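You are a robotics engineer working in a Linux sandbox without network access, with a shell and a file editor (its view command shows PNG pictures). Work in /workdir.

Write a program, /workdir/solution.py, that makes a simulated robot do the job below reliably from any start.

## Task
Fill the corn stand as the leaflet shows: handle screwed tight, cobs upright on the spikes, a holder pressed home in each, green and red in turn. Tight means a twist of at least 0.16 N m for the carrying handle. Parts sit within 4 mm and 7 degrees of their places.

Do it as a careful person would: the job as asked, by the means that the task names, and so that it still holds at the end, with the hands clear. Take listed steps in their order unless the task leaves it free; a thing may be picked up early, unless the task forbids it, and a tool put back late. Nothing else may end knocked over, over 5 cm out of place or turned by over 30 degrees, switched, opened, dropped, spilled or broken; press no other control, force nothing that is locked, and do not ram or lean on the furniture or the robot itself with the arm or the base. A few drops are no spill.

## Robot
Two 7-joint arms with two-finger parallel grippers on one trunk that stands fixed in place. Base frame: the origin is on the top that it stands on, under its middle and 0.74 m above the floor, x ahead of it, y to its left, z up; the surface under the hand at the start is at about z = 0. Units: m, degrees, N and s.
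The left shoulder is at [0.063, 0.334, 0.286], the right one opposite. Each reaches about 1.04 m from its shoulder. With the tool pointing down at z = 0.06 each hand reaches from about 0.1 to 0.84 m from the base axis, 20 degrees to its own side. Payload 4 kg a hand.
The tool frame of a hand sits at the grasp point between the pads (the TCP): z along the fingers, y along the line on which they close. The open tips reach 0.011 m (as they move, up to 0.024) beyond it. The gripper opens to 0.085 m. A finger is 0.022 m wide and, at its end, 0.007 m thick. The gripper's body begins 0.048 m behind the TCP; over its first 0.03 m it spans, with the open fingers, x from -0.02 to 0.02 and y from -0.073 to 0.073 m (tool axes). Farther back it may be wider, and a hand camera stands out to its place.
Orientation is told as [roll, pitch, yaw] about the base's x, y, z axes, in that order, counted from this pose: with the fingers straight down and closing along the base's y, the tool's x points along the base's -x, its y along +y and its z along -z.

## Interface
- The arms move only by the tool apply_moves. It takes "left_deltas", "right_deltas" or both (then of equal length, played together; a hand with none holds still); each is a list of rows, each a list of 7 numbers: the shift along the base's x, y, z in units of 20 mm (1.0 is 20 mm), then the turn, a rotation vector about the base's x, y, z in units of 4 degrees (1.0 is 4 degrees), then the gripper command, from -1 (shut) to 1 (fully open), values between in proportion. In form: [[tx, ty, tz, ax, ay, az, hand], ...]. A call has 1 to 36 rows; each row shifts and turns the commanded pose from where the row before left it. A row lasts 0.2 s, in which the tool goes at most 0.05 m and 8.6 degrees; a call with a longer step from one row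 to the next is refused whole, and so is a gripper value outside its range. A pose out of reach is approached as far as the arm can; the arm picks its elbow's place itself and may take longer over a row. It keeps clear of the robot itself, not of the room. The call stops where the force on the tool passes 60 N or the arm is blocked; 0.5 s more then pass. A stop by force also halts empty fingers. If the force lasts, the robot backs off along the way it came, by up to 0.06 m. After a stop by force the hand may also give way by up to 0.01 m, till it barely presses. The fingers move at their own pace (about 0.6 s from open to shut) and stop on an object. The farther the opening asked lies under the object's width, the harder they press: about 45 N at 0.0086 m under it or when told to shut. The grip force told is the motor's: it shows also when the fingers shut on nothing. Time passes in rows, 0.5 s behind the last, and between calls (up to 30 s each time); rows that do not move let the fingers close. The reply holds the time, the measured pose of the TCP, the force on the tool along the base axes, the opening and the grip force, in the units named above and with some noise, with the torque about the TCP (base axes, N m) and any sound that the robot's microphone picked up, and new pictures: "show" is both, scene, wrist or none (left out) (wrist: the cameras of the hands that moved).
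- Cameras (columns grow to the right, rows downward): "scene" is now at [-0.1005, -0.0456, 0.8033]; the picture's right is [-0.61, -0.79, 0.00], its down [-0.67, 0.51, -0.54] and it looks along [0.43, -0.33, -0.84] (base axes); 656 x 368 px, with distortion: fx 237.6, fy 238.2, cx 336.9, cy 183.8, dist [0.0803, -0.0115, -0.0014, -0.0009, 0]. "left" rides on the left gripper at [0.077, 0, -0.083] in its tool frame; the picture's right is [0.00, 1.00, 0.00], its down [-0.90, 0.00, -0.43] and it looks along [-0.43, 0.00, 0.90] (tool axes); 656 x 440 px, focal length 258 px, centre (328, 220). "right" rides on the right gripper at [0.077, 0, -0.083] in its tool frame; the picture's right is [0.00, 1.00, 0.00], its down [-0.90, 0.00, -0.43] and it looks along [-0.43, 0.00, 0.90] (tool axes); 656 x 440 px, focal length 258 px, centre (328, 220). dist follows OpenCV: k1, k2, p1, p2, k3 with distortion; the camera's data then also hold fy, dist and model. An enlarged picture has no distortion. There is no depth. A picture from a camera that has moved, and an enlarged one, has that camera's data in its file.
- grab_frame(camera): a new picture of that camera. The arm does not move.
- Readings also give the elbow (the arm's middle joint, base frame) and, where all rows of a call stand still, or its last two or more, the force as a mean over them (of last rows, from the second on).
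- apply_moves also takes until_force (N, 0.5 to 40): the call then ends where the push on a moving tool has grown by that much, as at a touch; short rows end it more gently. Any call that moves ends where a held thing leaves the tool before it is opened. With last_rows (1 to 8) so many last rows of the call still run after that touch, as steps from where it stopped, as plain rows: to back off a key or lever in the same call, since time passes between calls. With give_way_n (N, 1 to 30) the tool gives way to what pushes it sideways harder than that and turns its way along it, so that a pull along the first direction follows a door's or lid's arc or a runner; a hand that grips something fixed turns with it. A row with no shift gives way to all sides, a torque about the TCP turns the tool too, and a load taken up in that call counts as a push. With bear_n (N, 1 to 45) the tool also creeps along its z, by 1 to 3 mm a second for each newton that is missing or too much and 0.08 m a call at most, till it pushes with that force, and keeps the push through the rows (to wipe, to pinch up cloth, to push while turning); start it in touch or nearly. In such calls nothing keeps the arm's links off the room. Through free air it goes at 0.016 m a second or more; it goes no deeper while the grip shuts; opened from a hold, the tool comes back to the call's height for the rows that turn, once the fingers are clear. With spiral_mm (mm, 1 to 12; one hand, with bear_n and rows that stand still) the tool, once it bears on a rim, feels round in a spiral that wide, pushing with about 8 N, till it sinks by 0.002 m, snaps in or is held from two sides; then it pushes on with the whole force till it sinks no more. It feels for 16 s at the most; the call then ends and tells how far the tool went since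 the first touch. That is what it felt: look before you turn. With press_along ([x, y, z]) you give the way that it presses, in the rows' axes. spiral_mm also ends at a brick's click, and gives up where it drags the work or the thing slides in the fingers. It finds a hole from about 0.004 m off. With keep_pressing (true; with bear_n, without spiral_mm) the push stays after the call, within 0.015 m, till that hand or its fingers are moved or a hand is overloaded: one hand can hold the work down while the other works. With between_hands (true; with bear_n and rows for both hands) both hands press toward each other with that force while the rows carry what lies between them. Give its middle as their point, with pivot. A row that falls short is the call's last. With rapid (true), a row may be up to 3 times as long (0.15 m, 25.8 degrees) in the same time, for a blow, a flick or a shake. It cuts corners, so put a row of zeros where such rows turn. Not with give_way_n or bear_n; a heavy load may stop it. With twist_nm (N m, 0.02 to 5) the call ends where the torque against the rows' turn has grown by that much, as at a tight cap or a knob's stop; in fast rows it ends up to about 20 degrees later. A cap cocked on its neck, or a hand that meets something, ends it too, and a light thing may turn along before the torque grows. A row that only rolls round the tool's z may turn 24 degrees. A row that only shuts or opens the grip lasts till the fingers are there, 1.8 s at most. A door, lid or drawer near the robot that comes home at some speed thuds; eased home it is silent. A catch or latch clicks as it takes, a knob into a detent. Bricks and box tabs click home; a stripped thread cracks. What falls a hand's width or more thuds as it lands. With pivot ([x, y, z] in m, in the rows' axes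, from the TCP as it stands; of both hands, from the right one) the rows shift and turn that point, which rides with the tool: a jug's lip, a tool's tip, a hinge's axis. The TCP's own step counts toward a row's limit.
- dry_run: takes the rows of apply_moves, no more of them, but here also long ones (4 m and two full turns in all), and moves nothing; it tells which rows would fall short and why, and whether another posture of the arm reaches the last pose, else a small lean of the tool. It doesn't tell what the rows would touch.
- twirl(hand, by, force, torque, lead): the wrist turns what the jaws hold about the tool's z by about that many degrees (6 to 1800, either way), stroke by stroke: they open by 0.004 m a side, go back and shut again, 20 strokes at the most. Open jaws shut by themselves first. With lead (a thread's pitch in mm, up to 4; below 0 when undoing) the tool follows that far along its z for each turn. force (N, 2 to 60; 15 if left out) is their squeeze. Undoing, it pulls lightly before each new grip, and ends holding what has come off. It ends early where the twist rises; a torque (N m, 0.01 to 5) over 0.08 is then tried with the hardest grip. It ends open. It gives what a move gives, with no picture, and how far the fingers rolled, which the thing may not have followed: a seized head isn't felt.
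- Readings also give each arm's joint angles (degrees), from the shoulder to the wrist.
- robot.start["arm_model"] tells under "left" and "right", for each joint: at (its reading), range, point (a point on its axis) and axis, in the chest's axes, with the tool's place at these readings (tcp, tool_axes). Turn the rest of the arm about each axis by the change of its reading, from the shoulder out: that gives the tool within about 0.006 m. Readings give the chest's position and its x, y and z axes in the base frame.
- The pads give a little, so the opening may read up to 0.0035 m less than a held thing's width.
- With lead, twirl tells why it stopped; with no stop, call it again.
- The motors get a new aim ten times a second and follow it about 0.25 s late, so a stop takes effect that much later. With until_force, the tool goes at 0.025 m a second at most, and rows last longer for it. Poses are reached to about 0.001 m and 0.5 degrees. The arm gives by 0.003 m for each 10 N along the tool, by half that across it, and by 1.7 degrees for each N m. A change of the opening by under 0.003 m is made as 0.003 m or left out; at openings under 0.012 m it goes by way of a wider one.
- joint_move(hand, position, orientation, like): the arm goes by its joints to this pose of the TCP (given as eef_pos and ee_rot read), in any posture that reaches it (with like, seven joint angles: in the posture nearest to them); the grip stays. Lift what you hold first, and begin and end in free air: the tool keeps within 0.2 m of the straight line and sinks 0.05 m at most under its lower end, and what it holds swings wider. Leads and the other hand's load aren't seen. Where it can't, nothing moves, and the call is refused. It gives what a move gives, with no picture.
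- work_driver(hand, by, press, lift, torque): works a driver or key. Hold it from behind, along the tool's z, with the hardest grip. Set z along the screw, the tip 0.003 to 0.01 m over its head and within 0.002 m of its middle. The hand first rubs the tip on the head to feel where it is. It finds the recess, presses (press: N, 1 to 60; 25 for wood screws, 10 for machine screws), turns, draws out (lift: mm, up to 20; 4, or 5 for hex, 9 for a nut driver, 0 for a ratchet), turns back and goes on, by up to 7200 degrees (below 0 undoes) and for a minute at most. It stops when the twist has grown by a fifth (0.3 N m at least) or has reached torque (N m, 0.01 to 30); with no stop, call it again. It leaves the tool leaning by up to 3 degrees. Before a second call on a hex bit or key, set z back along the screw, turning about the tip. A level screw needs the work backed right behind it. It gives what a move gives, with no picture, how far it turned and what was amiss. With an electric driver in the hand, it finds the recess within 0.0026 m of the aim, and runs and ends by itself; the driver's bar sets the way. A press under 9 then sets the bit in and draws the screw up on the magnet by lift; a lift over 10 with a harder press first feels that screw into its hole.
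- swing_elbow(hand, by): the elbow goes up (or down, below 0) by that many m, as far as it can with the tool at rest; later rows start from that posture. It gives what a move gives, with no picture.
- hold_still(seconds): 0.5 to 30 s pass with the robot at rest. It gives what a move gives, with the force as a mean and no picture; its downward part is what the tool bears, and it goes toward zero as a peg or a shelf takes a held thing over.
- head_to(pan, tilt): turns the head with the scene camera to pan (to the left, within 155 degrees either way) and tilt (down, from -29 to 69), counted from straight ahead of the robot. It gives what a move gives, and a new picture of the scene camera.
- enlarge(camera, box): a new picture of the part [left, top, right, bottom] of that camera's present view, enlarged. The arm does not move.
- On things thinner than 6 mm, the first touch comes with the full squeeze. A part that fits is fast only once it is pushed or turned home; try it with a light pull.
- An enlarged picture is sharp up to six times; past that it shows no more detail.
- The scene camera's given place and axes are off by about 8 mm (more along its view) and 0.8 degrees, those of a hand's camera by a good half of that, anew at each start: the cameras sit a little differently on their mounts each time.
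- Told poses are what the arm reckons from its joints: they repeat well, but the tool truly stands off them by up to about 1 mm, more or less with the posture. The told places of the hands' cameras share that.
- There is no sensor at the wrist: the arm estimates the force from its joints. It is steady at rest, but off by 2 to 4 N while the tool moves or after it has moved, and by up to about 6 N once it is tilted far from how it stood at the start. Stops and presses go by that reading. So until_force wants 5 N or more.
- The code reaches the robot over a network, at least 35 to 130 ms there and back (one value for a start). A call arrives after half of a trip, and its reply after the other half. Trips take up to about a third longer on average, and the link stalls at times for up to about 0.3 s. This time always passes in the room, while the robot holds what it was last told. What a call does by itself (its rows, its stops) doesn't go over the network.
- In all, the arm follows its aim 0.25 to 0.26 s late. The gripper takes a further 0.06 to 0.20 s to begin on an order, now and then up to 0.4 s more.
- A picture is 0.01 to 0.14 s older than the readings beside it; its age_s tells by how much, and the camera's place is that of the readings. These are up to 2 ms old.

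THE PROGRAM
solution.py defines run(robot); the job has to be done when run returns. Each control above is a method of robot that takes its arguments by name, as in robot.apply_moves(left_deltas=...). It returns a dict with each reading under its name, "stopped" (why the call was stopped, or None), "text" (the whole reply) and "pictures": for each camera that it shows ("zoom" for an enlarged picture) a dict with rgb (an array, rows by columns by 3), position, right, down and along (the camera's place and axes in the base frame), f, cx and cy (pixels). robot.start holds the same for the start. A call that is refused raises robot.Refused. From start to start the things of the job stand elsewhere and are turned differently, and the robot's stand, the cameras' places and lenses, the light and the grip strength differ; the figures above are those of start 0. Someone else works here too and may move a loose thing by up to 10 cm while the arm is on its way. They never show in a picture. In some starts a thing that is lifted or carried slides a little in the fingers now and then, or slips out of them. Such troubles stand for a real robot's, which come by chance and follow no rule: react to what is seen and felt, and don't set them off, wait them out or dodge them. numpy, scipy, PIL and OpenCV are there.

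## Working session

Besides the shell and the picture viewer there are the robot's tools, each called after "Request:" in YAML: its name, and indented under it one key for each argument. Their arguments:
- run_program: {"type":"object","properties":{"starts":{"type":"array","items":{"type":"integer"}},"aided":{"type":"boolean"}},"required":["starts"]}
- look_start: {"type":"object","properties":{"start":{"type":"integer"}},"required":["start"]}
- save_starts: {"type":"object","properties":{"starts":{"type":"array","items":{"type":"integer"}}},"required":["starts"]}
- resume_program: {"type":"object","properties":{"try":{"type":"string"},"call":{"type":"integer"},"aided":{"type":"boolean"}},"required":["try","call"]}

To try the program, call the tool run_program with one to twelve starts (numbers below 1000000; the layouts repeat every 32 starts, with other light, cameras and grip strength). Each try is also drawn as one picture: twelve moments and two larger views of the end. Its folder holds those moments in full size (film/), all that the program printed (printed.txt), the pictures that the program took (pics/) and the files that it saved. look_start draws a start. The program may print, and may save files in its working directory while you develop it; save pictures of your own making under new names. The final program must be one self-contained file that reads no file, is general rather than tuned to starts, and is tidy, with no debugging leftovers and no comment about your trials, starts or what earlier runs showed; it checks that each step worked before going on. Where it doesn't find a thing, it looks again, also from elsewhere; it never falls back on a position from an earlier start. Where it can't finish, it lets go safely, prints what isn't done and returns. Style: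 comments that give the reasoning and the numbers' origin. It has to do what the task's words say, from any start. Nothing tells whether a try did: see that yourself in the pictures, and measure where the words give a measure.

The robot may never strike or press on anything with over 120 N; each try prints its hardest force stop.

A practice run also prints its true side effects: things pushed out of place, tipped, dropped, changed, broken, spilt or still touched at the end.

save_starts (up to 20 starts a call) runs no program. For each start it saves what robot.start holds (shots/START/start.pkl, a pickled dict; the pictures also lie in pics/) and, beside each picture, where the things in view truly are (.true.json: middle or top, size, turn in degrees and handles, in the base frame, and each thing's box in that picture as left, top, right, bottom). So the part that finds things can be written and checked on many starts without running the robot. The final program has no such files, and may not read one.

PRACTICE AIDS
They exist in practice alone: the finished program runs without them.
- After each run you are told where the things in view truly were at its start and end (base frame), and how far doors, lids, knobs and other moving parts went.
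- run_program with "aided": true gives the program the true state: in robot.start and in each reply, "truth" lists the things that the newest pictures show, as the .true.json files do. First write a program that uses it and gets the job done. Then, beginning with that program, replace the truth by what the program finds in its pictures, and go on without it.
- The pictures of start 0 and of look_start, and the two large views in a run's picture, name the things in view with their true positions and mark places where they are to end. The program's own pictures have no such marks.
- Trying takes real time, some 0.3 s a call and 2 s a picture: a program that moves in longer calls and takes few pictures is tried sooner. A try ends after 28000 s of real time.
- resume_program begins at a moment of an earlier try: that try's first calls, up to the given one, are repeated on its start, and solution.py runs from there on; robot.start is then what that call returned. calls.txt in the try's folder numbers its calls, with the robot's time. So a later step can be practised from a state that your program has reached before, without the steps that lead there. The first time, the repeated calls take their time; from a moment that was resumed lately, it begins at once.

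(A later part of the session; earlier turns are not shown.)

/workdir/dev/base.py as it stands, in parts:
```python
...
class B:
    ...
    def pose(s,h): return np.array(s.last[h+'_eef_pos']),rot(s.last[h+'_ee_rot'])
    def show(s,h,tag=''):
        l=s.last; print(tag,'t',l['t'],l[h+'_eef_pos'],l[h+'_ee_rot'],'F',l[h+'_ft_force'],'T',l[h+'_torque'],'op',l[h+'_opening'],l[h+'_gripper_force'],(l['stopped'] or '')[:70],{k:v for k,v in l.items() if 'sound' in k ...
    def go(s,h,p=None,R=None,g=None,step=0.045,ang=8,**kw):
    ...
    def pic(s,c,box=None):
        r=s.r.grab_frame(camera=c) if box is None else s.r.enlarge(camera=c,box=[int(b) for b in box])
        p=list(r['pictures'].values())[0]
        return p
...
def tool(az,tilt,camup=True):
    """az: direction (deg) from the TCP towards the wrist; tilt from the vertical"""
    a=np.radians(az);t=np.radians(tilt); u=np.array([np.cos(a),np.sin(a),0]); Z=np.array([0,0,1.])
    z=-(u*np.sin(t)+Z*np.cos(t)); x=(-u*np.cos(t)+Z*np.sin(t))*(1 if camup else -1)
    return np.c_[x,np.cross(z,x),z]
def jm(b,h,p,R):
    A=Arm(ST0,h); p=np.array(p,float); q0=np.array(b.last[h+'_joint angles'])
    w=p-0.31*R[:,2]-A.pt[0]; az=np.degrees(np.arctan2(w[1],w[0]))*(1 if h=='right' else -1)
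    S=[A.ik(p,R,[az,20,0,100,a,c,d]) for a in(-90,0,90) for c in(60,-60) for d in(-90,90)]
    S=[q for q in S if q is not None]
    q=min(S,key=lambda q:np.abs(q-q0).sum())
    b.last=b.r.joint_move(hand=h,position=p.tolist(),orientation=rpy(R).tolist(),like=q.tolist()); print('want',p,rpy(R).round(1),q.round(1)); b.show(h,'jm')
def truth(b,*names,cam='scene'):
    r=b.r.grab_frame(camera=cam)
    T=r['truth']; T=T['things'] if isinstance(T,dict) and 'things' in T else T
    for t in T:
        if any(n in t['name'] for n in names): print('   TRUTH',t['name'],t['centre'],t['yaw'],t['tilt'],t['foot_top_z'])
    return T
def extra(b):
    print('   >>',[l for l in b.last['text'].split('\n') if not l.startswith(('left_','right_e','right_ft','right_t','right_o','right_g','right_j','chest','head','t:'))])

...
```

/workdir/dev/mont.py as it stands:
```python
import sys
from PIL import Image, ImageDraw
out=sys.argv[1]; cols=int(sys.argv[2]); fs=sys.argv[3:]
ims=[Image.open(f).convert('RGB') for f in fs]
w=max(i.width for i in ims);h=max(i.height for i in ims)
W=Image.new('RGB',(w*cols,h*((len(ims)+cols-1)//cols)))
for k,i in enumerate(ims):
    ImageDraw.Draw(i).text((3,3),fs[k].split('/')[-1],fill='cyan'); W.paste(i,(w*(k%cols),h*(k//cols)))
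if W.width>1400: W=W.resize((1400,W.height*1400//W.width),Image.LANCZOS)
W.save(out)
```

View /tmp/a.png

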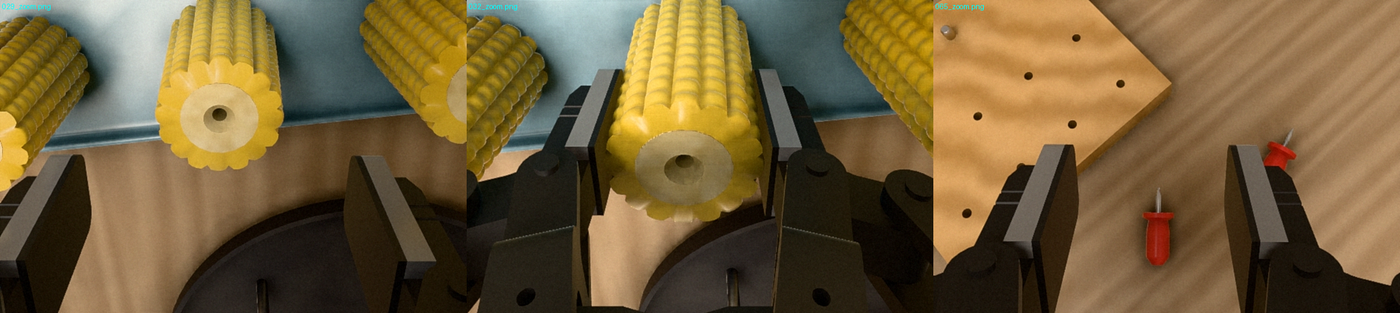

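```bash
cd /workdir; cat dev/base.py > solution.py; cat >> solution.py <<'E'
def run(robot):
    b=B(robot); h='right'
    S=np.array([0.338,-0.3825,0]); a=np.radians(85); K=S+0.076*np.array([np.cos(a),np.sin(a),0])
    R=tool(-95,0); C=np.array([0.279,-0.1875,0])
    jm(b,h,C+[0,0,0.25],R)
    for i in range(3):
        b.go(h,C+[0,0,0.125],R,g=0.5)
        b.go(h,C+[0,0,0.062],R,step=0.02)
        b.go(h,g=-1)
        b.go(h,C+[0,0,0.15],R,step=0.01); extra(b)
        if not b.last['stopped']: break
        T=truth(b,'xx',cam='right'); C=min([np.array(t['centre'])*[1,1,0] for t in T if 'cob' in t['name']],key=lambda c:np.linalg.norm(c-C))
    else: return
    b.go(h,K+[0,0,0.15],R)
    b.go(h,K+[0,0,0.10],R,step=0.02)
    if b.last['right_opening']<0.03: return
    for z in np.arange(0.097,0.045,-0.003):
        b.go(h,K+[0,0,z],R,step=0.003)
        if b.last['right_ft_force'][2]>42 or b.last['stopped']: break
    extra(b)
    b.go(h,g=0.35)
    b.go(h,K+[0,0,0.14],R,show='wrist')
    T=truth(b,'xx',cam='right'); print([t for t in T if np.linalg.norm(np.array(t['centre'][:2])-K[:2])<0.02])
    b.go(h,K+[0,0,0.25],R)
    # holder
    H=np.array([0.14,-0.724,0.01]); an=np.radians(-72); d=np.array([np.cos(an),np.sin(an),0.12]); d/=np.linalg.norm(d)
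    R=tool(108,30); G=H-0.012*d; p=G-0.011*R[:,2]+[0,0,0.009]
    jm(b,h,p+[0,0,0.25],R)
    b.go(h,p-0.06*R[:,2],R,g=-0.1); b.pic('right',[218,170,438,330])
    b.go(h,p,R,step=0.005,until_force=10)
    b.go(h,g=-1); b.pic('right',[246,210,410,330])
    b.go(h,p+[0,0,0.2],R);b.pic('right',[246,210,410,330])
    truth(b,'red',cam='right')
E
```

```text
(no output)
```

Request:
resume_program:
  try: "005_start0"
  call: 19
  aided: true

```text
start 0: the program ran to its end; ended at 198 s after 35 calls; force stops 1, the hardest at 67 N; side effects: none; picture: runs/007_start0/film.png
truly, at the start (base frame, m): corn stand middle [0.338, -0.382, 0.02], turned -5.0 degrees; corn cob middle [0.192, -0.054, 0.038], turned -88.0 degrees; corn cob middle [0.194, -0.122, 0.038], turned -48.0 degrees; corn cob middle [0.197, -0.19, 0.038], turned -8.0 degrees; corn cob middle [0.274, -0.051, 0.038], turned 32.0 degrees; corn cob middle [0.279, -0.187, 0.038], turned 72.0 degrees; corn cob middle [0.356, -0.049, 0.038], turned 112.0 degrees; corn cob middle [0.358, -0.117, 0.038], turned 152.0 degrees; corn cob middle [0.361, -0.185, 0.038], turned -168.0 degrees; carrying handle middle [0.37, -0.61, 0.101], turned 90.0 degrees; green corn holder middle [0.078, -0.517, 0.01], turned -102.0 degrees; green corn holder middle [0.171, -0.395, 0.01], turned -7.0 degrees; green corn holder middle [0.479, -0.603, 0.01], turned -100.0 degrees; green corn holder middle [0.089, -0.445, 0.01], turned -148.0 degrees; red corn holder middle [0.164, -0.63, 0.01], turned -171.0 degrees; red corn holder middle [0.14, -0.724, 0.01], turned 161.0 degrees
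truly, at the end (base frame, m): corn stand middle [0.338, -0.383, 0.02], turned -5.0 degrees; corn cob middle [0.192, -0.054, 0.038], turned -88.0 degrees; corn cob middle [0.194, -0.122, 0.038], turned -48.0 degrees; corn cob middle [0.197, -0.19, 0.038], turned -8.0 degrees; corn cob middle [0.274, -0.051, 0.038], turned 32.0 degrees; corn cob middle [0.345, -0.306, 0.042], turned 71.0 degrees; corn cob middle [0.356, -0.049, 0.038], turned 112.0 degrees; corn cob middle [0.358, -0.117, 0.038], turned 152.0 degrees; corn cob middle [0.361, -0.185, 0.038], turned -168.0 degrees; carrying handle middle [0.338, -0.383, 0.093], turned 94.0 degrees; green corn holder middle [0.078, -0.517, 0.01], turned -102.0 degrees; green corn holder middle [0.171, -0.395, 0.01], turned -7.0 degrees; green corn holder middle [0.479, -0.603, 0.01], turned -100.0 degrees; red corn holder middle [0.164, -0.63, 0.01], turned -171.0 degrees; red corn holder middle [0.14, -0.724, 0.01], turned 161.0 degrees; red corn holder middle [0.159, -0.302, 0.01], turned -115.0 degrees
.1, -0.2, -95.1] F [0.2, 3.7, 2.4] T [0.44, 0.11, -0.03] op 0.0407 44.4  {}
go t 174.4 [0.3449, -0.3071, 0.0702] [-0.2, 0.2, -94.5] F [-1.0, 2.7, 1.7] T [0.61, -0.07, 0.13] op 0.0407 44.2  {}
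go t 175.4 [0.3447, -0.3067, 0.0675] [0.2, 0.0, -95.4] F [-1.0, 2.7, 2.4] T [0.39, 0.0, 0.07] op 0.0407 44.6  {}
go t 176.4 [0.345, -0.3064, 0.0674] [-0.2, -0.4, -94.9] F [-1.6, 3.8, 14.7] T [0.03, 0.15, -0.04] op 0.0407 44.5  {}
go t 177.6 [0.3454, -0.3051, 0.0659] [0.4, 0.0, -94.7] F [-4.3, 9.0, 25.0] T [0.21, -0.27, 0.04] op 0.0407 44.5  {}
go t 178.7 [0.3453, -0.3056, 0.0646] [0.5, 0.3, -94.6] F [-6.1, 9.3, 41.9] T [0.45, -0.03, 0.1] op 0.041 44.5  {}
go t 180.2 [0.3451, -0.3063, 0.0631] [-0.1, 0.6, -94.9] F [-0.8, -0.8, 2.9] T [0.18, -0.14, -0.1] op 0.041 44.7 stopped in row 4 (right hand): the force on the tool passed its limit  {}
   >> ["right joints allow a turn about the tool's z of: [340.0, -170.0]", 'stops so far: 1, the hardest at 67 N', 'stopped in row 4 (right hand): the force on the tool passed its limit at 67 N (the readings are from after the stop); the commanded pose is now the measured one']
go t 181.2 [0.345, -0.3063, 0.0629] [-0.1, 0.6, -94.9] F [0.4, -0.1, 0.8] T [0.13, -0.1, -0.02] op 0.0581 0.0  {}
go t 182.2 [0.3447, -0.3069, 0.14] [0.1, 0.2, -94.9] F [1.1, -0.4, -0.3] T [0.01, 0.14, -0.03] op 0.0581 0.0  {}
[{'name': 'corn cob', 'centre': [0.345, -0.306, 0.042], 'size': [0.045, 0.045, 0.068], 'yaw': 71.0, 'tilt': 0, 'foot_top_z': [0.008, 0.076]}]
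go t 183.5 [0.3449, -0.3066, 0.2506] [0.1, -0.2, -95.0] F [0.3, -0.7, 0.8] T [0.08, -0.11, -0.28] op 0.0581 0.1  {}
want [ 0.13461862 -0.70743781  0.27709654] [  0.  30. 108.] [-83.7  -5.4   0.  125.9 -11.5  30.5  20.1]
jm t 188.3 [0.1343, -0.7076, 0.2773] [0.0, 30.1, 108.0] F [-1.0, -1.2, 1.1] T [0.31, -0.1, -0.1] op 0.0581 0.1  {}
go t 193.2 [0.1274, -0.6862, 0.1191] [-0.1, 29.6, 107.9] F [0.9, -1.9, -0.6] T [0.22, 0.16, -0.18] op 0.038 0.1  {}
go t 195.1 [0.1299, -0.6935, 0.096] [-0.1, 29.1, 108.1] F [-1.1, -0.5, -0.5] T [-0.05, -0.21, 0.0] op 0.038 0.0  {}
go t 196.2 [0.1298, -0.6934, 0.096] [0.0, 29.1, 108.1] F [-1.0, -0.5, -0.4] T [-0.08, -0.21, 0.02] op 0.0 34.6  {}
go t 197.7 [0.1348, -0.7073, 0.2273] [-0.3, 29.9, 107.8] F [0.6, 1.3, -0.8] T [-0.17, -0.01, -0.35] op 0.0 35.3  {}
   TRUTH red corn holder [0.164, -0.63, 0.01] -171.0 97 [-0.005, 0.026]
   TRUTH red corn holder [0.14, -0.724, 0.01] 161.0 97 [-0.005, 0.026]
   TRUTH red corn holder [0.159, -0.302, 0.01] -115.0 97 [-0.005, 0.026]
```

```bash
cd /workdir; cat runs/007_start0/printed.txt | cut -c1-190; python3 dev/mont.py /tmp/a.png 3 $(ls runs/007_start0/pics/*zoom.png | head -3)
```

```text
want [ 0.279  -0.1875  0.25  ] [  0.   0. -95.] [ 32.8  -2.3   0.  120.1   0.   62.2  52.2]
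jm t 155.8 [0.2791, -0.1877, 0.2496] [0.0, -0.1, -94.8] F [0.2, -0.8, 1.4] T [0.1, -0.03, 0.07] op 0.0638 0.1  {}
go t 157.0 [0.2785, -0.1878, 0.1254] [-0.2, 0.1, -95.3] F [-0.3, -0.7, 1.7] T [0.13, -0.13, -0.11] op 0.0638 0.2  {}
go t 158.4 [0.2788, -0.1873, 0.0618] [0.2, -0.2, -94.8] F [-0.2, -2.1, 0.8] T [0.23, 0.02, -0.06] op 0.0638 0.1  {}
go t 160.1 [0.2792, -0.1868, 0.062] [0.3, -0.2, -94.8] F [-1.2, -1.1, 1.1] T [0.06, -0.17, -0.08] op 0.041 44.7  {}
go t 162.4 [0.2795, -0.1877, 0.1507] [0.0, 0.2, -94.8] F [-0.7, -2.0, -0.4] T [0.24, -0.23, -0.04] op 0.041 44.5  {}
   >> ["right joints allow a turn about the tool's z of: [240.0, -130.0]"]
go t 164.0 [0.3439, -0.3074, 0.149] [-0.1, 0.1, -95.3] F [-0.6, -0.6, -0.5] T [0.06, -0.05, -0.02] op 0.041 44.7  {}
go t 165.2 [0.3445, -0.3065, 0.1006] [0.0, -0.1, -95.0] F [-0.4, -1.4, -0.5] T [0.18, -0.14, -0.13] op 0.041 44.5  {}
go t 166.2 [0.3457, -0.3067, 0.0964] [0.0, -0.1, -95.0] F [-0.8, -1.2, 0.6] T [0.18, -0.23, -0.09] op 0.041 44.9  {}
go t 167.0 [0.3438, -0.3066, 0.0942] [-0.1, -0.1, -94.9] F [0.0, -2.0, -0.6] T [0.27, -0.11, -0.05] op 0.041 44.9  {}
go t 168.0 [0.345, -0.3065, 0.091] [0.0, 0.0, -95.0] F [1.5, -0.1, 0.5] T [0.25, 0.17, -0.05] op 0.041 44.5  {}
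go t 168.9 [0.3447, -0.3062, 0.0891] [0.0, 0.3, -95.0] F [0.4, 2.4, 1.2] T [0.15, -0.16, -0.03] op 0.041 44.0  {}
go t 169.9 [0.3448, -0.3059, 0.0845] [-0.1, 0.4, -95.0] F [-0.1, 3.3, 0.1] T [0.33, -0.01, -0.02] op 0.041 44.6  {}
go t 170.7 [0.3443, -0.3064, 0.0821] [-0.1, 0.3, -94.9] F [-0.1, 5.2, 1.7] T [0.42, -0.02, 0.0] op 0.0407 44.8  {}
go t 171.7 [0.3442, -0.3065, 0.0788] [0.3, -0.2, -95.2] F [0.4, 6.1, -0.2] T [0.41, -0.09, -0.07] op 0.0407 44.2  {}
go t 172.5 [0.3446, -0.3068, 0.0762] [0.0, -0.2, -95.1] F [0.2, 2.8, 1.6] T [0.5, 0.01, -0.05] op 0.0407 44.6  {}
go t 173.4 [0.3446, -0.3071, 0.073] [-0.1, -0.2, -95.1] F [0.2, 3.7, 2.4] T [0.44, 0.11, -0.03] op 0.0407 44.4  {}
go t 174.4 [0.3449, -0.3071, 0.0702] [-0.2, 0.2, -94.5] F [-1.0, 2.7, 1.7] T [0.61, -0.07, 0.13] op 0.0407 44.2  {}
go t 175.4 [0.3447, -0.3067, 0.0675] [0.2, 0.0, -95.4] F [-1.0, 2.7, 2.4] T [0.39, 0.0, 0.07] op 0.0407 44.6  {}
go t 176.4 [0.345, -0.3064, 0.0674] [-0.2, -0.4, -94.9] F [-1.6, 3.8, 14.7] T [0.03, 0.15, -0.04] op 0.0407 44.5  {}
go t 177.6 [0.3454, -0.3051, 0.0659] [0.4, 0.0, -94.7] F [-4.3, 9.0, 25.0] T [0.21, -0.27, 0.04] op 0.0407 44.5  {}
go t 178.7 [0.3453, -0.3056, 0.0646] [0.5, 0.3, -94.6] F [-6.1, 9.3, 41.9] T [0.45, -0.03, 0.1] op 0.041 44.5  {}
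go t 180.2 [0.3451, -0.3063, 0.0631] [-0.1, 0.6, -94.9] F [-0.8, -0.8, 2.9] T [0.18, -0.14, -0.1] op 0.041 44.7 stopped in row 4 (right hand): the force on the tool passed its limit  {}
   >> ["right joints allow a turn about the tool's z of: [340.0, -170.0]", 'stops so far: 1, the hardest at 67 N', 'stopped in row 4 (right hand): the force on the tool passed its limit at 6
go t 181.2 [0.345, -0.3063, 0.0629] [-0.1, 0.6, -94.9] F [0.4, -0.1, 0.8] T [0.13, -0.1, -0.02] op 0.0581 0.0  {}
go t 182.2 [0.3447, -0.3069, 0.14] [0.1, 0.2, -94.9] F [1.1, -0.4, -0.3] T [0.01, 0.14, -0.03] op 0.0581 0.0  {}
[{'name': 'corn cob', 'centre': [0.345, -0.306, 0.042], 'size': [0.045, 0.045, 0.068], 'yaw': 71.0, 'tilt': 0, 'foot_top_z': [0.008, 0.076]}]
go t 183.5 [0.3449, -0.3066, 0.2506] [0.1, -0.2, -95.0] F [0.3, -0.7, 0.8] T [0.08, -0.11, -0.28] op 0.0581 0.1  {}
want [ 0.13461862 -0.70743781  0.27709654] [  0.  30. 108.] [-83.7  -5.4   0.  125.9 -11.5  30.5  20.1]
jm t 188.3 [0.1343, -0.7076, 0.2773] [0.0, 30.1, 108.0] F [-1.0, -1.2, 1.1] T [0.31, -0.1, -0.1] op 0.0581 0.1  {}
go t 193.2 [0.1274, -0.6862, 0.1191] [-0.1, 29.6, 107.9] F [0.9, -1.9, -0.6] T [0.22, 0.16, -0.18] op 0.038 0.1  {}
go t 195.1 [0.1299, -0.6935, 0.096] [-0.1, 29.1, 108.1] F [-1.1, -0.5, -0.5] T [-0.05, -0.21, 0.0] op 0.038 0.0  {}
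go t 196.2 [0.1298, -0.6934, 0.096] [0.0, 29.1, 108.1] F [-1.0, -0.5, -0.4] T [-0.08, -0.21, 0.02] op 0.0 34.6  {}
go t 197.7 [0.1348, -0.7073, 0.2273] [-0.3, 29.9, 107.8] F [0.6, 1.3, -0.8] T [-0.17, -0.01, -0.35] op 0.0 35.3  {}
   TRUTH red corn holder [0.164, -0.63, 0.01] -171.0 97 [-0.005, 0.026]
   TRUTH red corn holder [0.14, -0.724, 0.01] 161.0 97 [-0.005, 0.026]
   TRUTH red corn holder [0.159, -0.302, 0.01] -115.0 97 [-0.005, 0.026]
```

View /tmp/a.png

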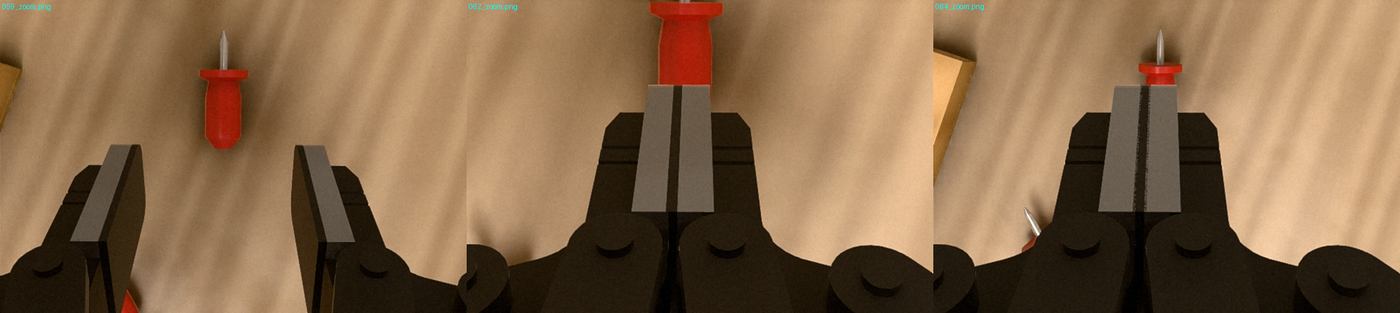

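```bash
cd /workdir; tail -3 runs/007_start0/calls.txt; cat dev/base.py > solution.py; cat >> solution.py <<'E'
def run(robot):
    b=B(robot); h='right'
    K=np.array([0.3447,-0.3066,0])
    def grasp(H,an,th,camup):
        a=np.radians(an); d=np.array([np.cos(a),np.sin(a),0]); R=tool(an+180,th,camup); t=np.radians(th)
        s=0.024 if th>20 else 0.031
        corner=np.array([H[0],H[1],0.002])-(s-0.0095)*d
        up=d*np.cos(t)+np.array([0,0,np.sin(t)])
        return corner+0.011*up-0.0244*R[:,2],R
    p,R=grasp([0.14,-0.7245],-72,0,True)
    jm(b,h,p+[0,0,0.15],R); b.go(h,p+[0,0,.04],R,g=-0.2); b.go(h,p,R,step=0.005,until_force=10); b.go(h,g=-1)
    b.pic('right',[246,190,410,350]);b.go(h,p+[0,0,.03],R,step=0.005)
    p,R=grasp([0.15,-0.7],90,0,True); jm(b,h,p+[0,0,0.03],R); b.go(h,p,R,step=0.005,until_force=10); b.go(h,g=-0.2); b.go(h,p+[0,0,.15],R)
    T=truth(b,'red',cam='right'); H=min([np.array(t['centre']) for t in T if 'red' in t['name']],key=lambda c:np.linalg.norm(c-p))
    p,R=grasp(H,90,40,False); jm(b,h,p+[0,0,0.15],R); b.go(h,p+[0,0,.04],R); b.pic('right',[218,170,438,400]); b.go(h,p,R,step=0.005,until_force=10); b.go(h,g=-1)
    b.pic('right',[246,190,410,350])
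    p,R=b.pose(h); d=np.array([0,.9925,.122]); tip=R.T@(H+0.0255*d-p); dt=R.T@d
    b.go(h,p+[0,0,.03],R,step=0.005); b.go(h,p+[0,0,.26],R)
    if b.last['right_opening']<0.01: return
    R=tool(90,57,True); print(R@dt)
    p=K-R@tip
    jm(b,h,[0.35,-0.6,0.3],tool(180,0)); jm(b,h,p+[0,0,0.26],R); b.go(h,p+[0,0,0.09],R); b.pic('right',[218,170,438,400])
    truth(b,'red',cam='right')
    b.go(h,p+[0,0,0.076],R)
    for z in np.arange(0.073,0.045,-0.002):
        b.go(h,p+[0,0,z],R,step=0.01)
        if b.last['right_ft_force'][2]>30 or b.last['stopped']: break
    extra(b); truth(b,'red',cam='right')
    b.last=robot.apply_moves(right_deltas=[[0,0,0,0,0,0,-1]]*8,bear_n=45,press_along=[0,0,-1]); b.show(h); extra(b)
    truth(b,'red',cam='right')
    b.go(h,g=-0.35); b.go(h,p+[0,0,0.14],R);  b.pic('right',[218,170,438,400]); truth(b,'red',cam='right')
E
```

```text
52 197.7 s apply_moves
53 197.7 s enlarge
54 197.8 s grab_frame
```

Request:
resume_program:
  try: "007_start0"
  call: 54
  aided: true

```text
start 0: the program ran to its end; ended at 246 s after 19 calls; force stops 1, the hardest at 65 N; side effects: none; picture: runs/008_start0/film.png
truly, at the start (base frame, m): corn stand middle [0.338, -0.382, 0.02], turned -5.0 degrees; corn cob middle [0.192, -0.054, 0.038], turned -88.0 degrees; corn cob middle [0.194, -0.122, 0.038], turned -48.0 degrees; corn cob middle [0.197, -0.19, 0.038], turned -8.0 degrees; corn cob middle [0.274, -0.051, 0.038], turned 32.0 degrees; corn cob middle [0.279, -0.187, 0.038], turned 72.0 degrees; corn cob middle [0.356, -0.049, 0.038], turned 112.0 degrees; corn cob middle [0.358, -0.117, 0.038], turned 152.0 degrees; corn cob middle [0.361, -0.185, 0.038], turned -168.0 degrees; carrying handle middle [0.37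, -0.61, 0.101], turned 90.0 degrees; green corn holder middle [0.078, -0.517, 0.01], turned -102.0 degrees; green corn holder middle [0.171, -0.395, 0.01], turned -7.0 degrees; green corn holder middle [0.479, -0.603, 0.01], turned -100.0 degrees; green corn holder middle [0.089, -0.445, 0.01], turned -148.0 degrees; red corn holder middle [0.164, -0.63, 0.01], turned -171.0 degrees; red corn holder middle [0.14, -0.724, 0.01], turned 161.0 degrees
truly, at the end (base frame, m): corn stand middle [0.338, -0.383, 0.02], turned -5.0 degrees; corn cob middle [0.192, -0.054, 0.038], turned -88.0 degrees; corn cob middle [0.194, -0.122, 0.038], turned -48.0 degrees; corn cob middle [0.197, -0.19, 0.038], turned -8.0 degrees; corn cob middle [0.274, -0.051, 0.038], turned 32.0 degrees; corn cob middle [0.345, -0.306, 0.042], turned 70.0 degrees; corn cob middle [0.356, -0.049, 0.038], turned 112.0 degrees; corn cob middle [0.358, -0.117, 0.038], turned 152.0 degrees; corn cob middle [0.361, -0.185, 0.038], turned -168.0 degrees; carrying handle middle [0.338, -0.383, 0.093], turned 94.0 degrees; green corn holder middle [0.078, -0.517, 0.01], turned -102.0 degrees; green corn holder middle [0.171, -0.395, 0.01], turned -7.0 degrees; green corn holder middle [0.479, -0.603, 0.01], turned -100.0 degrees; green corn holder middle [0.089, -0.445, 0.01], turned -148.0 degrees; red corn holder middle [0.164, -0.63, 0.01], turned -171.0 degrees; red corn holder middle [0.151, -0.7, 0.01], turned -25.0 degrees
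5532 -0.71451391  0.1764    ] [  0.   0. 108.] [-78.9  20.2   0.  108.1  -0.   51.7   6.9]
jm t 205.0 [0.1364, -0.7141, 0.1769] [-0.1, -0.1, 108.1] F [1.8, 0.3, -1.0] T [-0.13, 0.19, -0.04] op 0.0 35.4  {}
go t 206.2 [0.1375, -0.715, 0.0648] [-0.1, 0.1, 108.0] F [-0.4, -1.6, 0.2] T [0.1, -0.35, 0.0] op 0.0338 0.0  {}
go t 208.3 [0.1363, -0.714, 0.0279] [0.2, -0.3, 108.1] F [0.8, -1.6, 0.5] T [0.31, 0.08, -0.11] op 0.0338 0.1  {}
go t 209.6 [0.1362, -0.714, 0.0277] [0.2, -0.2, 108.1] F [0.8, -1.7, 0.5] T [0.33, 0.07, -0.11] op 0.0156 44.7  {}
go t 211.5 [0.1369, -0.7146, 0.0564] [0.1, 0.1, 107.8] F [0.7, -0.7, -0.9] T [0.13, 0.16, -0.22] op 0.0156 44.4  {}
want [ 0.15   -0.7105  0.0564] [  0.   0. -90.] [-76.9  33.4   0.  116.1  -0.   30.4 166.9]
jm t 220.3 [0.1501, -0.7106, 0.0566] [0.0, -0.1, -90.1] F [0.7, -1.5, 1.1] T [0.25, 0.14, -0.07] op 0.0156 44.8  {}
go t 222.3 [0.1498, -0.711, 0.0275] [0.0, -0.3, -90.1] F [0.4, -3.2, 5.6] T [0.45, -0.01, -0.05] op 0.0156 44.7  {}
go t 223.3 [0.1504, -0.71, 0.0264] [0.0, -0.2, -90.1] F [0.1, -4.4, 0.6] T [0.59, -0.1, -0.14] op 0.0338 0.0  {}
go t 224.7 [0.1498, -0.7105, 0.1766] [0.0, 0.0, -90.0] F [1.8, -0.6, 0.1] T [-0.07, 0.1, -0.08] op 0.0338 0.0  {}
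   TRUTH red corn holder [0.164, -0.63, 0.01] -171.0 97 [-0.005, 0.026]
   TRUTH red corn holder [0.151, -0.7, 0.01] -25.0 97 [-0.006, 0.027]
   TRUTH red corn holder [0.159, -0.302, 0.01] -115.0 97 [-0.005, 0.026]
want [ 0.151      -0.72175753  0.17776215] [  0. -40.  90.] [-81.4  49.2   0.   68.3  -5.7 102.   -7.8]
jm t 233.4 [0.1505, -0.7174, 0.1791] [-3.4, -39.2, 95.2] F [2.8, -1.9, 0.4] T [0.17, 0.1, 0.29] op 0.0338 0.0 stopped (right hand): the arm was blocked (forearm on something outsid {}
go t 235.1 [0.152, -0.7071, 0.1716] [-3.2, -38.9, 94.7] F [1.2, -0.8, 0.1] T [0.13, -0.06, 0.22] op 0.0338 0.0 stopped in row 2 (right hand): the arm was blocked (forearm on somethi {}
go t 241.0 [0.1533, -0.7219, 0.061] [-0.8, -38.5, 91.0] F [0.1, -1.2, 2.1] T [0.09, -0.3, 0.13] op 0.0338 0.0 stopped in row 26 (right hand): the arm was blocked (forearm on someth {}
go t 242.2 [0.1533, -0.7219, 0.0597] [-0.8, -38.5, 91.0] F [0.2, -0.6, 1.5] T [-0.09, -0.1, 0.14] op 0.0 35.5  {}
go t 244.0 [0.1533, -0.722, 0.0898] [-0.8, -38.4, 91.0] F [-0.7, -2.9, -1.0] T [0.26, -0.03, -0.07] op 0.0 35.5  {}
go t 245.7 [0.1538, -0.716, 0.2422] [-0.8, -39.2, 90.9] F [1.1, -0.5, 1.1] T [0.01, -0.01, 0.16] op 0.0 35.5 stopped in row 6 (right hand): the arm was blocked (forearm on somethi {}
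```

```bash
cd /workdir; cat runs/008_start0/printed.txt | grep -v -e '0.164, -0.63' -e '0.159, -0.302' | sed -e 's/ T \[[^]]*\]//' | cut -c1-250; python3 dev/mont.py /tmp/a.png 3 $(ls runs/008_start0/pics/*zoom.png | head -6)
```

```text
want [ 0.13675532 -0.71451391  0.1764    ] [  0.   0. 108.] [-78.9  20.2   0.  108.1  -0.   51.7   6.9]
jm t 205.0 [0.1364, -0.7141, 0.1769] [-0.1, -0.1, 108.1] F [1.8, 0.3, -1.0] op 0.0 35.4  {}
go t 206.2 [0.1375, -0.715, 0.0648] [-0.1, 0.1, 108.0] F [-0.4, -1.6, 0.2] op 0.0338 0.0  {}
go t 208.3 [0.1363, -0.714, 0.0279] [0.2, -0.3, 108.1] F [0.8, -1.6, 0.5] op 0.0338 0.1  {}
go t 209.6 [0.1362, -0.714, 0.0277] [0.2, -0.2, 108.1] F [0.8, -1.7, 0.5] op 0.0156 44.7  {}
go t 211.5 [0.1369, -0.7146, 0.0564] [0.1, 0.1, 107.8] F [0.7, -0.7, -0.9] op 0.0156 44.4  {}
want [ 0.15   -0.7105  0.0564] [  0.   0. -90.] [-76.9  33.4   0.  116.1  -0.   30.4 166.9]
jm t 220.3 [0.1501, -0.7106, 0.0566] [0.0, -0.1, -90.1] F [0.7, -1.5, 1.1] op 0.0156 44.8  {}
go t 222.3 [0.1498, -0.711, 0.0275] [0.0, -0.3, -90.1] F [0.4, -3.2, 5.6] op 0.0156 44.7  {}
go t 223.3 [0.1504, -0.71, 0.0264] [0.0, -0.2, -90.1] F [0.1, -4.4, 0.6] op 0.0338 0.0  {}
go t 224.7 [0.1498, -0.7105, 0.1766] [0.0, 0.0, -90.0] F [1.8, -0.6, 0.1] op 0.0338 0.0  {}
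   TRUTH red corn holder [0.151, -0.7, 0.01] -25.0 97 [-0.006, 0.027]
want [ 0.151      -0.72175753  0.17776215] [  0. -40.  90.] [-81.4  49.2   0.   68.3  -5.7 102.   -7.8]
jm t 233.4 [0.1505, -0.7174, 0.1791] [-3.4, -39.2, 95.2] F [2.8, -1.9, 0.4] op 0.0338 0.0 stopped (right hand): the arm was blocked (forearm on something outsid {}
go t 235.1 [0.152, -0.7071, 0.1716] [-3.2, -38.9, 94.7] F [1.2, -0.8, 0.1] op 0.0338 0.0 stopped in row 2 (right hand): the arm was blocked (forearm on somethi {}
go t 241.0 [0.1533, -0.7219, 0.061] [-0.8, -38.5, 91.0] F [0.1, -1.2, 2.1] op 0.0338 0.0 stopped in row 26 (right hand): the arm was blocked (forearm on someth {}
go t 242.2 [0.1533, -0.7219, 0.0597] [-0.8, -38.5, 91.0] F [0.2, -0.6, 1.5] op 0.0 35.5  {}
go t 244.0 [0.1533, -0.722, 0.0898] [-0.8, -38.4, 91.0] F [-0.7, -2.9, -1.0] op 0.0 35.5  {}
go t 245.7 [0.1538, -0.716, 0.2422] [-0.8, -39.2, 90.9] F [1.1, -0.5, 1.1] op 0.0 35.5 stopped in row 6 (right hand): the arm was blocked (forearm on somethi {}
```

View /tmp/a.png

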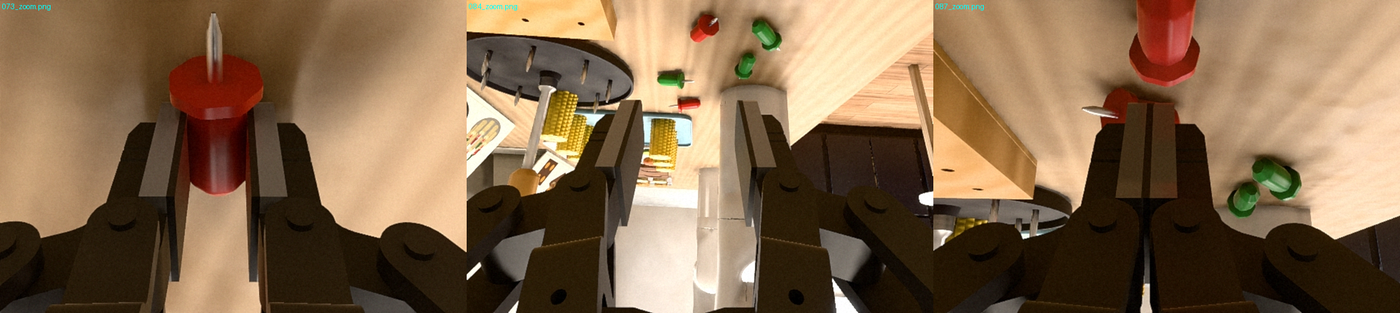

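```bash
cd /workdir; grep -n grab runs/008_start0/calls.txt | tail -1; python3 - <<'E'
s=open('solution.py').read()
i=s.index("    p,R=grasp([0.14,-0.7245]"); j=s.index("    T=truth(b,'red'")
s=s[:i]+s[j:]
s=s.replace("grasp(H,90,40,False)","grasp(H,90,28,False)").replace("tool(90,57,True)","tool(90,69,True)")
open('solution.py','w').write(s)
E
```

```text
65:65 224.8 s grab_frame
```

Request:
resume_program:
  try: "008_start0"
  call: 65
  aided: true

```text
start 0: the program crashed; ended at 226 s after 1 calls; force stops 0; side effects: none; picture: runs/009_start0/film.png
truly, at the start (base frame, m): corn stand middle [0.338, -0.382, 0.02], turned -5.0 degrees; corn cob middle [0.192, -0.054, 0.038], turned -88.0 degrees; corn cob middle [0.194, -0.122, 0.038], turned -48.0 degrees; corn cob middle [0.197, -0.19, 0.038], turned -8.0 degrees; corn cob middle [0.274, -0.051, 0.038], turned 32.0 degrees; corn cob middle [0.279, -0.187, 0.038], turned 72.0 degrees; corn cob middle [0.356, -0.049, 0.038], turned 112.0 degrees; corn cob middle [0.358, -0.117, 0.038], turned 152.0 degrees; corn cob middle [0.361, -0.185, 0.038], turned -168.0 degrees; carrying handle middle [0.37, -0.61, 0.101], turned 90.0 degrees; green corn holder middle [0.078, -0.517, 0.01], turned -102.0 degrees; green corn holder middle [0.171, -0.395, 0.01], turned -7.0 degrees; green corn holder middle [0.479, -0.603, 0.01], turned -100.0 degrees; green corn holder middle [0.089, -0.445, 0.01], turned -148.0 degrees; red corn holder middle [0.164, -0.63, 0.01], turned -171.0 degrees; red corn holder middle [0.14, -0.724, 0.01], turned 161.0 degrees
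truly, at the end (base frame, m): corn stand middle [0.338, -0.383, 0.02], turned -5.0 degrees; corn cob middle [0.192, -0.054, 0.038], turned -88.0 degrees; corn cob middle [0.194, -0.122, 0.038], turned -48.0 degrees; corn cob middle [0.197, -0.19, 0.038], turned -8.0 degrees; corn cob middle [0.274, -0.051, 0.038], turned 32.0 degrees; corn cob middle [0.345, -0.306, 0.042], turned 70.0 degrees; corn cob middle [0.356, -0.049, 0.038], turned 112.0 degrees; corn cob middle [0.358, -0.117, 0.038], turned 152.0 degrees; corn cob middle [0.361, -0.185, 0.038], turned -168.0 degrees; carrying handle middle [0.338, -0.383, 0.093], turned 94.0 degrees; green corn holder middle [0.479, -0.603, 0.01], turned -100.0 degrees; red corn holder middle [0.164, -0.63, 0.01], turned -171.0 degrees; red corn holder middle [0.151, -0.699, 0.01], turned -25.0 degrees; red corn holder middle [0.159, -0.302, 0.01], turned -115.0 degrees; holder block middle [0.315, -0.61, 0.018], turned -90.0 degrees; fried chicken round middle [0.38, 0.174, 0.013], turned 75.0 degrees
   TRUTH red corn holder [0.164, -0.63, 0.01] -171.0 97 [-0.005, 0.026]
   TRUTH red corn holder [0.151, -0.699, 0.01] -25.0 97 [-0.006, 0.027]
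   TRUTH red corn holder [0.159, -0.302, 0.01] -115.0 97 [-0.005, 0.026]
Traceback (most recent call last):
  File "solution.py", line 87, in run
    T=truth(b,'red',cam='right'); H=min([np.array(t['centre']) for t in T if 'red' in t['name']],key=lambda c:np.linalg.norm(c-p))
                                    ~~~^^^^^^^^^^^^^^^^^^^^^^^^^^^^^^^^^^^^^^^^^^^^^^^^^^^^^^^^^^^^^^^^^^^^^^^^^^^^^^^^^^^^^^^^^^^
  File "solution.py", line 87, in <lambda>
    T=truth(b,'red',cam='right'); H=min([np.array(t['centre']) for t in T if 'red' in t['name']],key=lambda c:np.linalg.norm(c-p))
                                                                                                                               ^
NameError: cannot access free variable 'p' where it is not associated with a value in enclosing scope. Did you mean: 'np'?
```

```bash
cd /workdir; cat runs/009_start0/printed.txt | grep -v -e '0.164, -0.63' -e '0.159, -0.302' | sed -e 's/ T \[[^]]*\]//' | cut -c1-350; python3 dev/mont.py /tmp/a.png 2 $(ls runs/009_start0/pics/*zoom.png | head -6)
```

```text
   TRUTH red corn holder [0.151, -0.699, 0.01] -25.0 97 [-0.006, 0.027]
Traceback (most recent call last):
  File "solution.py", line 87, in run
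    T=truth(b,'red',cam='right'); H=min([np.array(t['centre']) for t in T if 'red' in t['name']],key=lambda c:np.linalg.norm(c-p))
                                    ~~~^^^^^^^^^^^^^^^^^^^^^^^^^^^^^^^^^^^^^^^^^^^^^^^^^^^^^^^^^^^^^^^^^^^^^^^^^^^^^^^^^^^^^^^^^^^
  File "solution.py", line 87, in <lambda>
    T=truth(b,'red',cam='right'); H=min([np.array(t['centre']) for t in T if 'red' in t['name']],key=lambda c:np.linalg.norm(c-p))
                                                                                                                               ^
NameError: cannot access free variable 'p' where it is not associated with a value in enclosing scope. Did you mean: 'np'?ls: cannot access 'runs/009_start0/pics/*zoom.png': No such file or directory
Traceback (most recent call last):
  File "/workdir/dev/mont.py", line 5, in <module>
    w=max(i.width for i in ims);h=max(i.height for i in ims)
ValueError: max() iterable argument is empty
```

View /tmp/a.png

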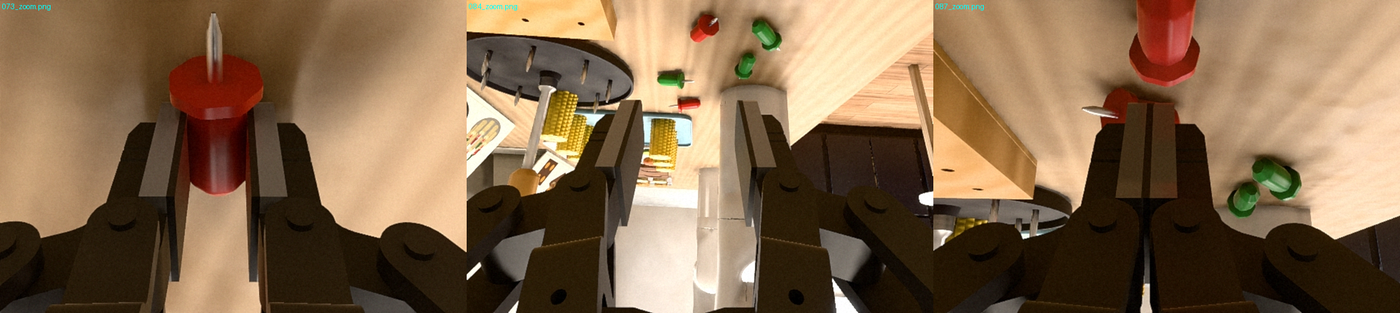

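```bash
cd /workdir; sed -i "s/^    T=truth(b,'red',cam='right'); H=min/    p=np.array([.15,-.7,0]);T=truth(b,'red',cam='right'); H=min/" solution.py
```

```text
(no output)
```

Request:
resume_program:
  try: "008_start0"
  call: 65
  aided: true

```text
start 0: the program ran to its end; ended at 272 s after 31 calls; force stops 0; side effects: none; picture: runs/010_start0/film.png
truly, at the start (base frame, m): corn stand middle [0.338, -0.382, 0.02], turned -5.0 degrees; corn cob middle [0.192, -0.054, 0.038], turned -88.0 degrees; corn cob middle [0.194, -0.122, 0.038], turned -48.0 degrees; corn cob middle [0.197, -0.19, 0.038], turned -8.0 degrees; corn cob middle [0.274, -0.051, 0.038], turned 32.0 degrees; corn cob middle [0.279, -0.187, 0.038], turned 72.0 degrees; corn cob middle [0.356, -0.049, 0.038], turned 112.0 degrees; corn cob middle [0.358, -0.117, 0.038], turned 152.0 degrees; corn cob middle [0.361, -0.185, 0.038], turned -168.0 degrees; carrying handle middle [0.37, -0.61, 0.101], turned 90.0 degrees; green corn holder middle [0.078, -0.517, 0.01], turned -102.0 degrees; green corn holder middle [0.171, -0.395, 0.01], turned -7.0 degrees; green corn holder middle [0.479, -0.603, 0.01], turned -100.0 degrees; green corn holder middle [0.089, -0.445, 0.01], turned -148.0 degrees; red corn holder middle [0.164, -0.63, 0.01], turned -171.0 degrees; red corn holder middle [0.14, -0.724, 0.01], turned 161.0 degrees
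truly, at the end (base frame, m): corn stand middle [0.338, -0.383, 0.02], turned -5.0 degrees; corn cob middle [0.192, -0.054, 0.038], turned -88.0 degrees; corn cob middle [0.194, -0.122, 0.038], turned -48.0 degrees; corn cob middle [0.197, -0.19, 0.038], turned -8.0 degrees; corn cob middle [0.274, -0.051, 0.038], turned 32.0 degrees; corn cob middle [0.345, -0.306, 0.042], turned 70.0 degrees; corn cob middle [0.356, -0.049, 0.038], turned 112.0 degrees; corn cob middle [0.358, -0.117, 0.038], turned 152.0 degrees; corn cob middle [0.361, -0.185, 0.038], turned -168.0 degrees; carrying handle middle [0.338, -0.383, 0.093], turned 94.0 degrees; green corn holder middle [0.078, -0.517, 0.01], turned -102.0 degrees; green corn holder middle [0.171, -0.395, 0.01], turned -7.0 degrees; green corn holder middle [0.479, -0.603, 0.01], turned -100.0 degrees; green corn holder middle [0.089, -0.445, 0.01], turned -148.0 degrees; red corn holder middle [0.164, -0.63, 0.01], turned -170.0 degrees; red corn holder middle [0.345, -0.306, 0.085], turned 80.0 degrees
8, -0.17] op 0.0152 45.0  {}
go t 259.9 [0.3457, -0.2868, 0.1294] [0.2, 69.0, 90.3] F [-1.1, -0.7, -1.6] T [-0.17, -0.13, -0.07] op 0.0152 44.9  {}
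   TRUTH red corn holder [0.164, -0.63, 0.01] -170.0 97 [-0.005, 0.026]
   TRUTH red corn holder [0.345, -0.307, 0.114] 80.0 0 [0.089, 0.14]
go t 260.8 [0.3447, -0.2858, 0.1163] [0.3, 69.0, 90.3] F [0.1, -0.9, -2.4] T [-0.21, 0.0, -0.28] op 0.0152 45.2  {}
go t 261.6 [0.3453, -0.2867, 0.1124] [-0.7, 69.3, 89.4] F [-1.9, -1.3, -0.8] T [-0.09, 0.11, 0.08] op 0.0152 45.0  {}
go t 262.4 [0.3455, -0.2858, 0.1118] [-0.6, 68.9, 89.4] F [-1.9, -1.1, 2.1] T [-0.25, -0.13, 0.12] op 0.0152 44.7  {}
go t 263.2 [0.3451, -0.2858, 0.1106] [-0.1, 69.1, 89.9] F [-0.7, 0.4, 7.4] T [-0.37, -0.12, -0.01] op 0.0152 44.4  {}
go t 264.0 [0.3457, -0.2859, 0.1057] [-0.3, 68.9, 89.8] F [0.4, -0.4, 8.0] T [0.05, -0.23, 0.2] op 0.0152 44.7  {}
go t 264.7 [0.3458, -0.2858, 0.1054] [-0.1, 69.1, 89.7] F [0.3, -0.3, 10.2] T [0.04, -0.2, 0.16] op 0.0152 45.0  {}
go t 265.5 [0.3455, -0.2861, 0.1048] [-0.2, 69.4, 89.9] F [3.3, 2.0, 13.9] T [-0.13, -0.11, -0.13] op 0.0152 44.6  {}
go t 266.3 [0.3452, -0.2868, 0.1034] [-0.6, 69.6, 89.8] F [5.5, 0.6, 21.0] T [-0.36, -0.17, -0.24] op 0.0152 44.9  {}
go t 267.1 [0.3452, -0.2869, 0.0995] [-0.3, 69.4, 89.6] F [5.4, 0.1, 24.6] T [-0.57, -0.15, 0.07] op 0.0152 45.3  {}
go t 267.8 [0.3455, -0.2865, 0.0991] [0.7, 69.3, 90.6] F [3.8, 0.6, 30.3] T [-0.76, -0.06, 0.25] op 0.0152 44.7  {}
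   >> ["right joints allow a turn about the tool's z of: [100.0, -360.0]", 'stops so far: 1, the hardest at 65 N']
   TRUTH red corn holder [0.164, -0.63, 0.01] -170.0 97 [-0.005, 0.026]
   TRUTH red corn holder [0.345, -0.306, 0.085] 80.0 1 [0.059, 0.11]
 t 270.1 [0.3457, -0.2864, 0.0983] [0.7, 69.9, 90.6] F [3.9, 2.2, 43.2] T [-1.05, -0.14, 0.28] op 0.0152 44.6  {}
   >> ['right_mean force: [3.98, 2.34, 42.87]', "right joints allow a turn about the tool's z of: [100.0, -360.0]", 'stops so far: 1, the hardest at 65 N']
   TRUTH red corn holder [0.164, -0.63, 0.01] -170.0 97 [-0.005, 0.026]
   TRUTH red corn holder [0.345, -0.306, 0.085] 80.0 0 [0.059, 0.11]
go t 271.2 [0.3443, -0.2874, 0.0958] [-1.7, 69.3, 88.1] F [2.7, -0.1, 36.5] T [-0.82, -0.42, -0.02] op 0.0289 2.8  {}
go t 272.1 [0.3436, -0.2838, 0.1641] [3.2, 66.8, 92.8] F [-1.4, 0.0, -3.1] T [-0.31, 0.1, -0.18] op 0.0277 0.0  {}
   TRUTH red corn holder [0.164, -0.63, 0.01] -170.0 97 [-0.005, 0.026]
   TRUTH red corn holder [0.345, -0.306, 0.085] 80.0 0 [0.059, 0.11]
```

```bash
cd /workdir; cat runs/010_start0/printed.txt | grep -v -e '0.164, -0.63' -e '0.159, -0.302' | sed -e 's/ T \[[^]]*\]//' | cut -c1-350 | head -28; python3 dev/mont.py /tmp/a.png 2 $(ls runs/010_start0/pics/*zoom.png | head -6)
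```

```text
   TRUTH red corn holder [0.151, -0.699, 0.01] -25.0 97 [-0.006, 0.027]
want [ 0.151      -0.71524268  0.17870811] [  0. -28.  90.] [-80.4  39.4   0.   81.   -4.5  87.3  -8.3]
jm t 235.0 [0.1505, -0.7152, 0.1783] [-0.2, -27.9, 90.1] F [0.8, 0.2, -0.3] op 0.0338 0.0  {}
go t 236.2 [0.1512, -0.7155, 0.0693] [0.2, -28.2, 90.0] F [1.4, -1.0, 0.3] op 0.0338 0.0  {}
go t 238.7 [0.1515, -0.7155, 0.0289] [0.2, -28.0, 90.0] F [0.7, -2.3, 1.3] op 0.0338 0.0  {}
go t 239.9 [0.1515, -0.7154, 0.0286] [0.2, -28.0, 90.0] F [1.0, -2.7, 1.2] op 0.0152 44.9  {}
go t 241.7 [0.1517, -0.7153, 0.0593] [0.2, -27.9, 90.0] F [0.9, -1.8, 0.1] op 0.0152 44.6  {}
go t 243.7 [0.1513, -0.7148, 0.2884] [0.2, -28.0, 89.9] F [0.7, -0.7, 0.4] op 0.0152 44.2  {}
[ 1.25045927e-03  1.37344678e-04 -9.99969333e-01]
want [ 0.35 -0.6   0.3 ] [  0.   0. 180.] [-43.2  12.9   0.   93.1  -0.   74.   43.2]
jm t 247.2 [0.3502, -0.5999, 0.3003] [-0.2, 0.2, 179.7] F [-0.8, -1.1, -0.9] op 0.0152 45.2  {}
want [ 0.34508391 -0.28614199  0.29951078] [ 0. 69. 90.] [  49.3   32.3    0.   104.9   38.6  102.5 -153. ]
jm t 258.5 [0.3448, -0.2859, 0.2992] [0.2, 69.0, 90.2] F [-1.1, -0.8, -2.4] op 0.0152 45.0  {}
go t 259.9 [0.3457, -0.2868, 0.1294] [0.2, 69.0, 90.3] F [-1.1, -0.7, -1.6] op 0.0152 44.9  {}
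   TRUTH red corn holder [0.345, -0.307, 0.114] 80.0 0 [0.089, 0.14]
go t 260.8 [0.3447, -0.2858, 0.1163] [0.3, 69.0, 90.3] F [0.1, -0.9, -2.4] op 0.0152 45.2  {}
go t 261.6 [0.3453, -0.2867, 0.1124] [-0.7, 69.3, 89.4] F [-1.9, -1.3, -0.8] op 0.0152 45.0  {}
go t 262.4 [0.3455, -0.2858, 0.1118] [-0.6, 68.9, 89.4] F [-1.9, -1.1, 2.1] op 0.0152 44.7  {}
go t 263.2 [0.3451, -0.2858, 0.1106] [-0.1, 69.1, 89.9] F [-0.7, 0.4, 7.4] op 0.0152 44.4  {}
go t 264.0 [0.3457, -0.2859, 0.1057] [-0.3, 68.9, 89.8] F [0.4, -0.4, 8.0] op 0.0152 44.7  {}
go t 264.7 [0.3458, -0.2858, 0.1054] [-0.1, 69.1, 89.7] F [0.3, -0.3, 10.2] op 0.0152 45.0  {}
go t 265.5 [0.3455, -0.2861, 0.1048] [-0.2, 69.4, 89.9] F [3.3, 2.0, 13.9] op 0.0152 44.6  {}
go t 266.3 [0.3452, -0.2868, 0.1034] [-0.6, 69.6, 89.8] F [5.5, 0.6, 21.0] op 0.0152 44.9  {}
go t 267.1 [0.3452, -0.2869, 0.0995] [-0.3, 69.4, 89.6] F [5.4, 0.1, 24.6] op 0.0152 45.3  {}
go t 267.8 [0.3455, -0.2865, 0.0991] [0.7, 69.3, 90.6] F [3.8, 0.6, 30.3] op 0.0152 44.7  {}
   >> ["right joints allow a turn about the tool's z of: [100.0, -360.0]", 'stops so far: 1, the hardest at 65 N']
   TRUTH red corn holder [0.345, -0.306, 0.085] 80.0 1 [0.059, 0.11]
 t 270.1 [0.3457, -0.2864, 0.0983] [0.7, 69.9, 90.6] F [3.9, 2.2, 43.2] op 0.0152 44.6  {}
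```

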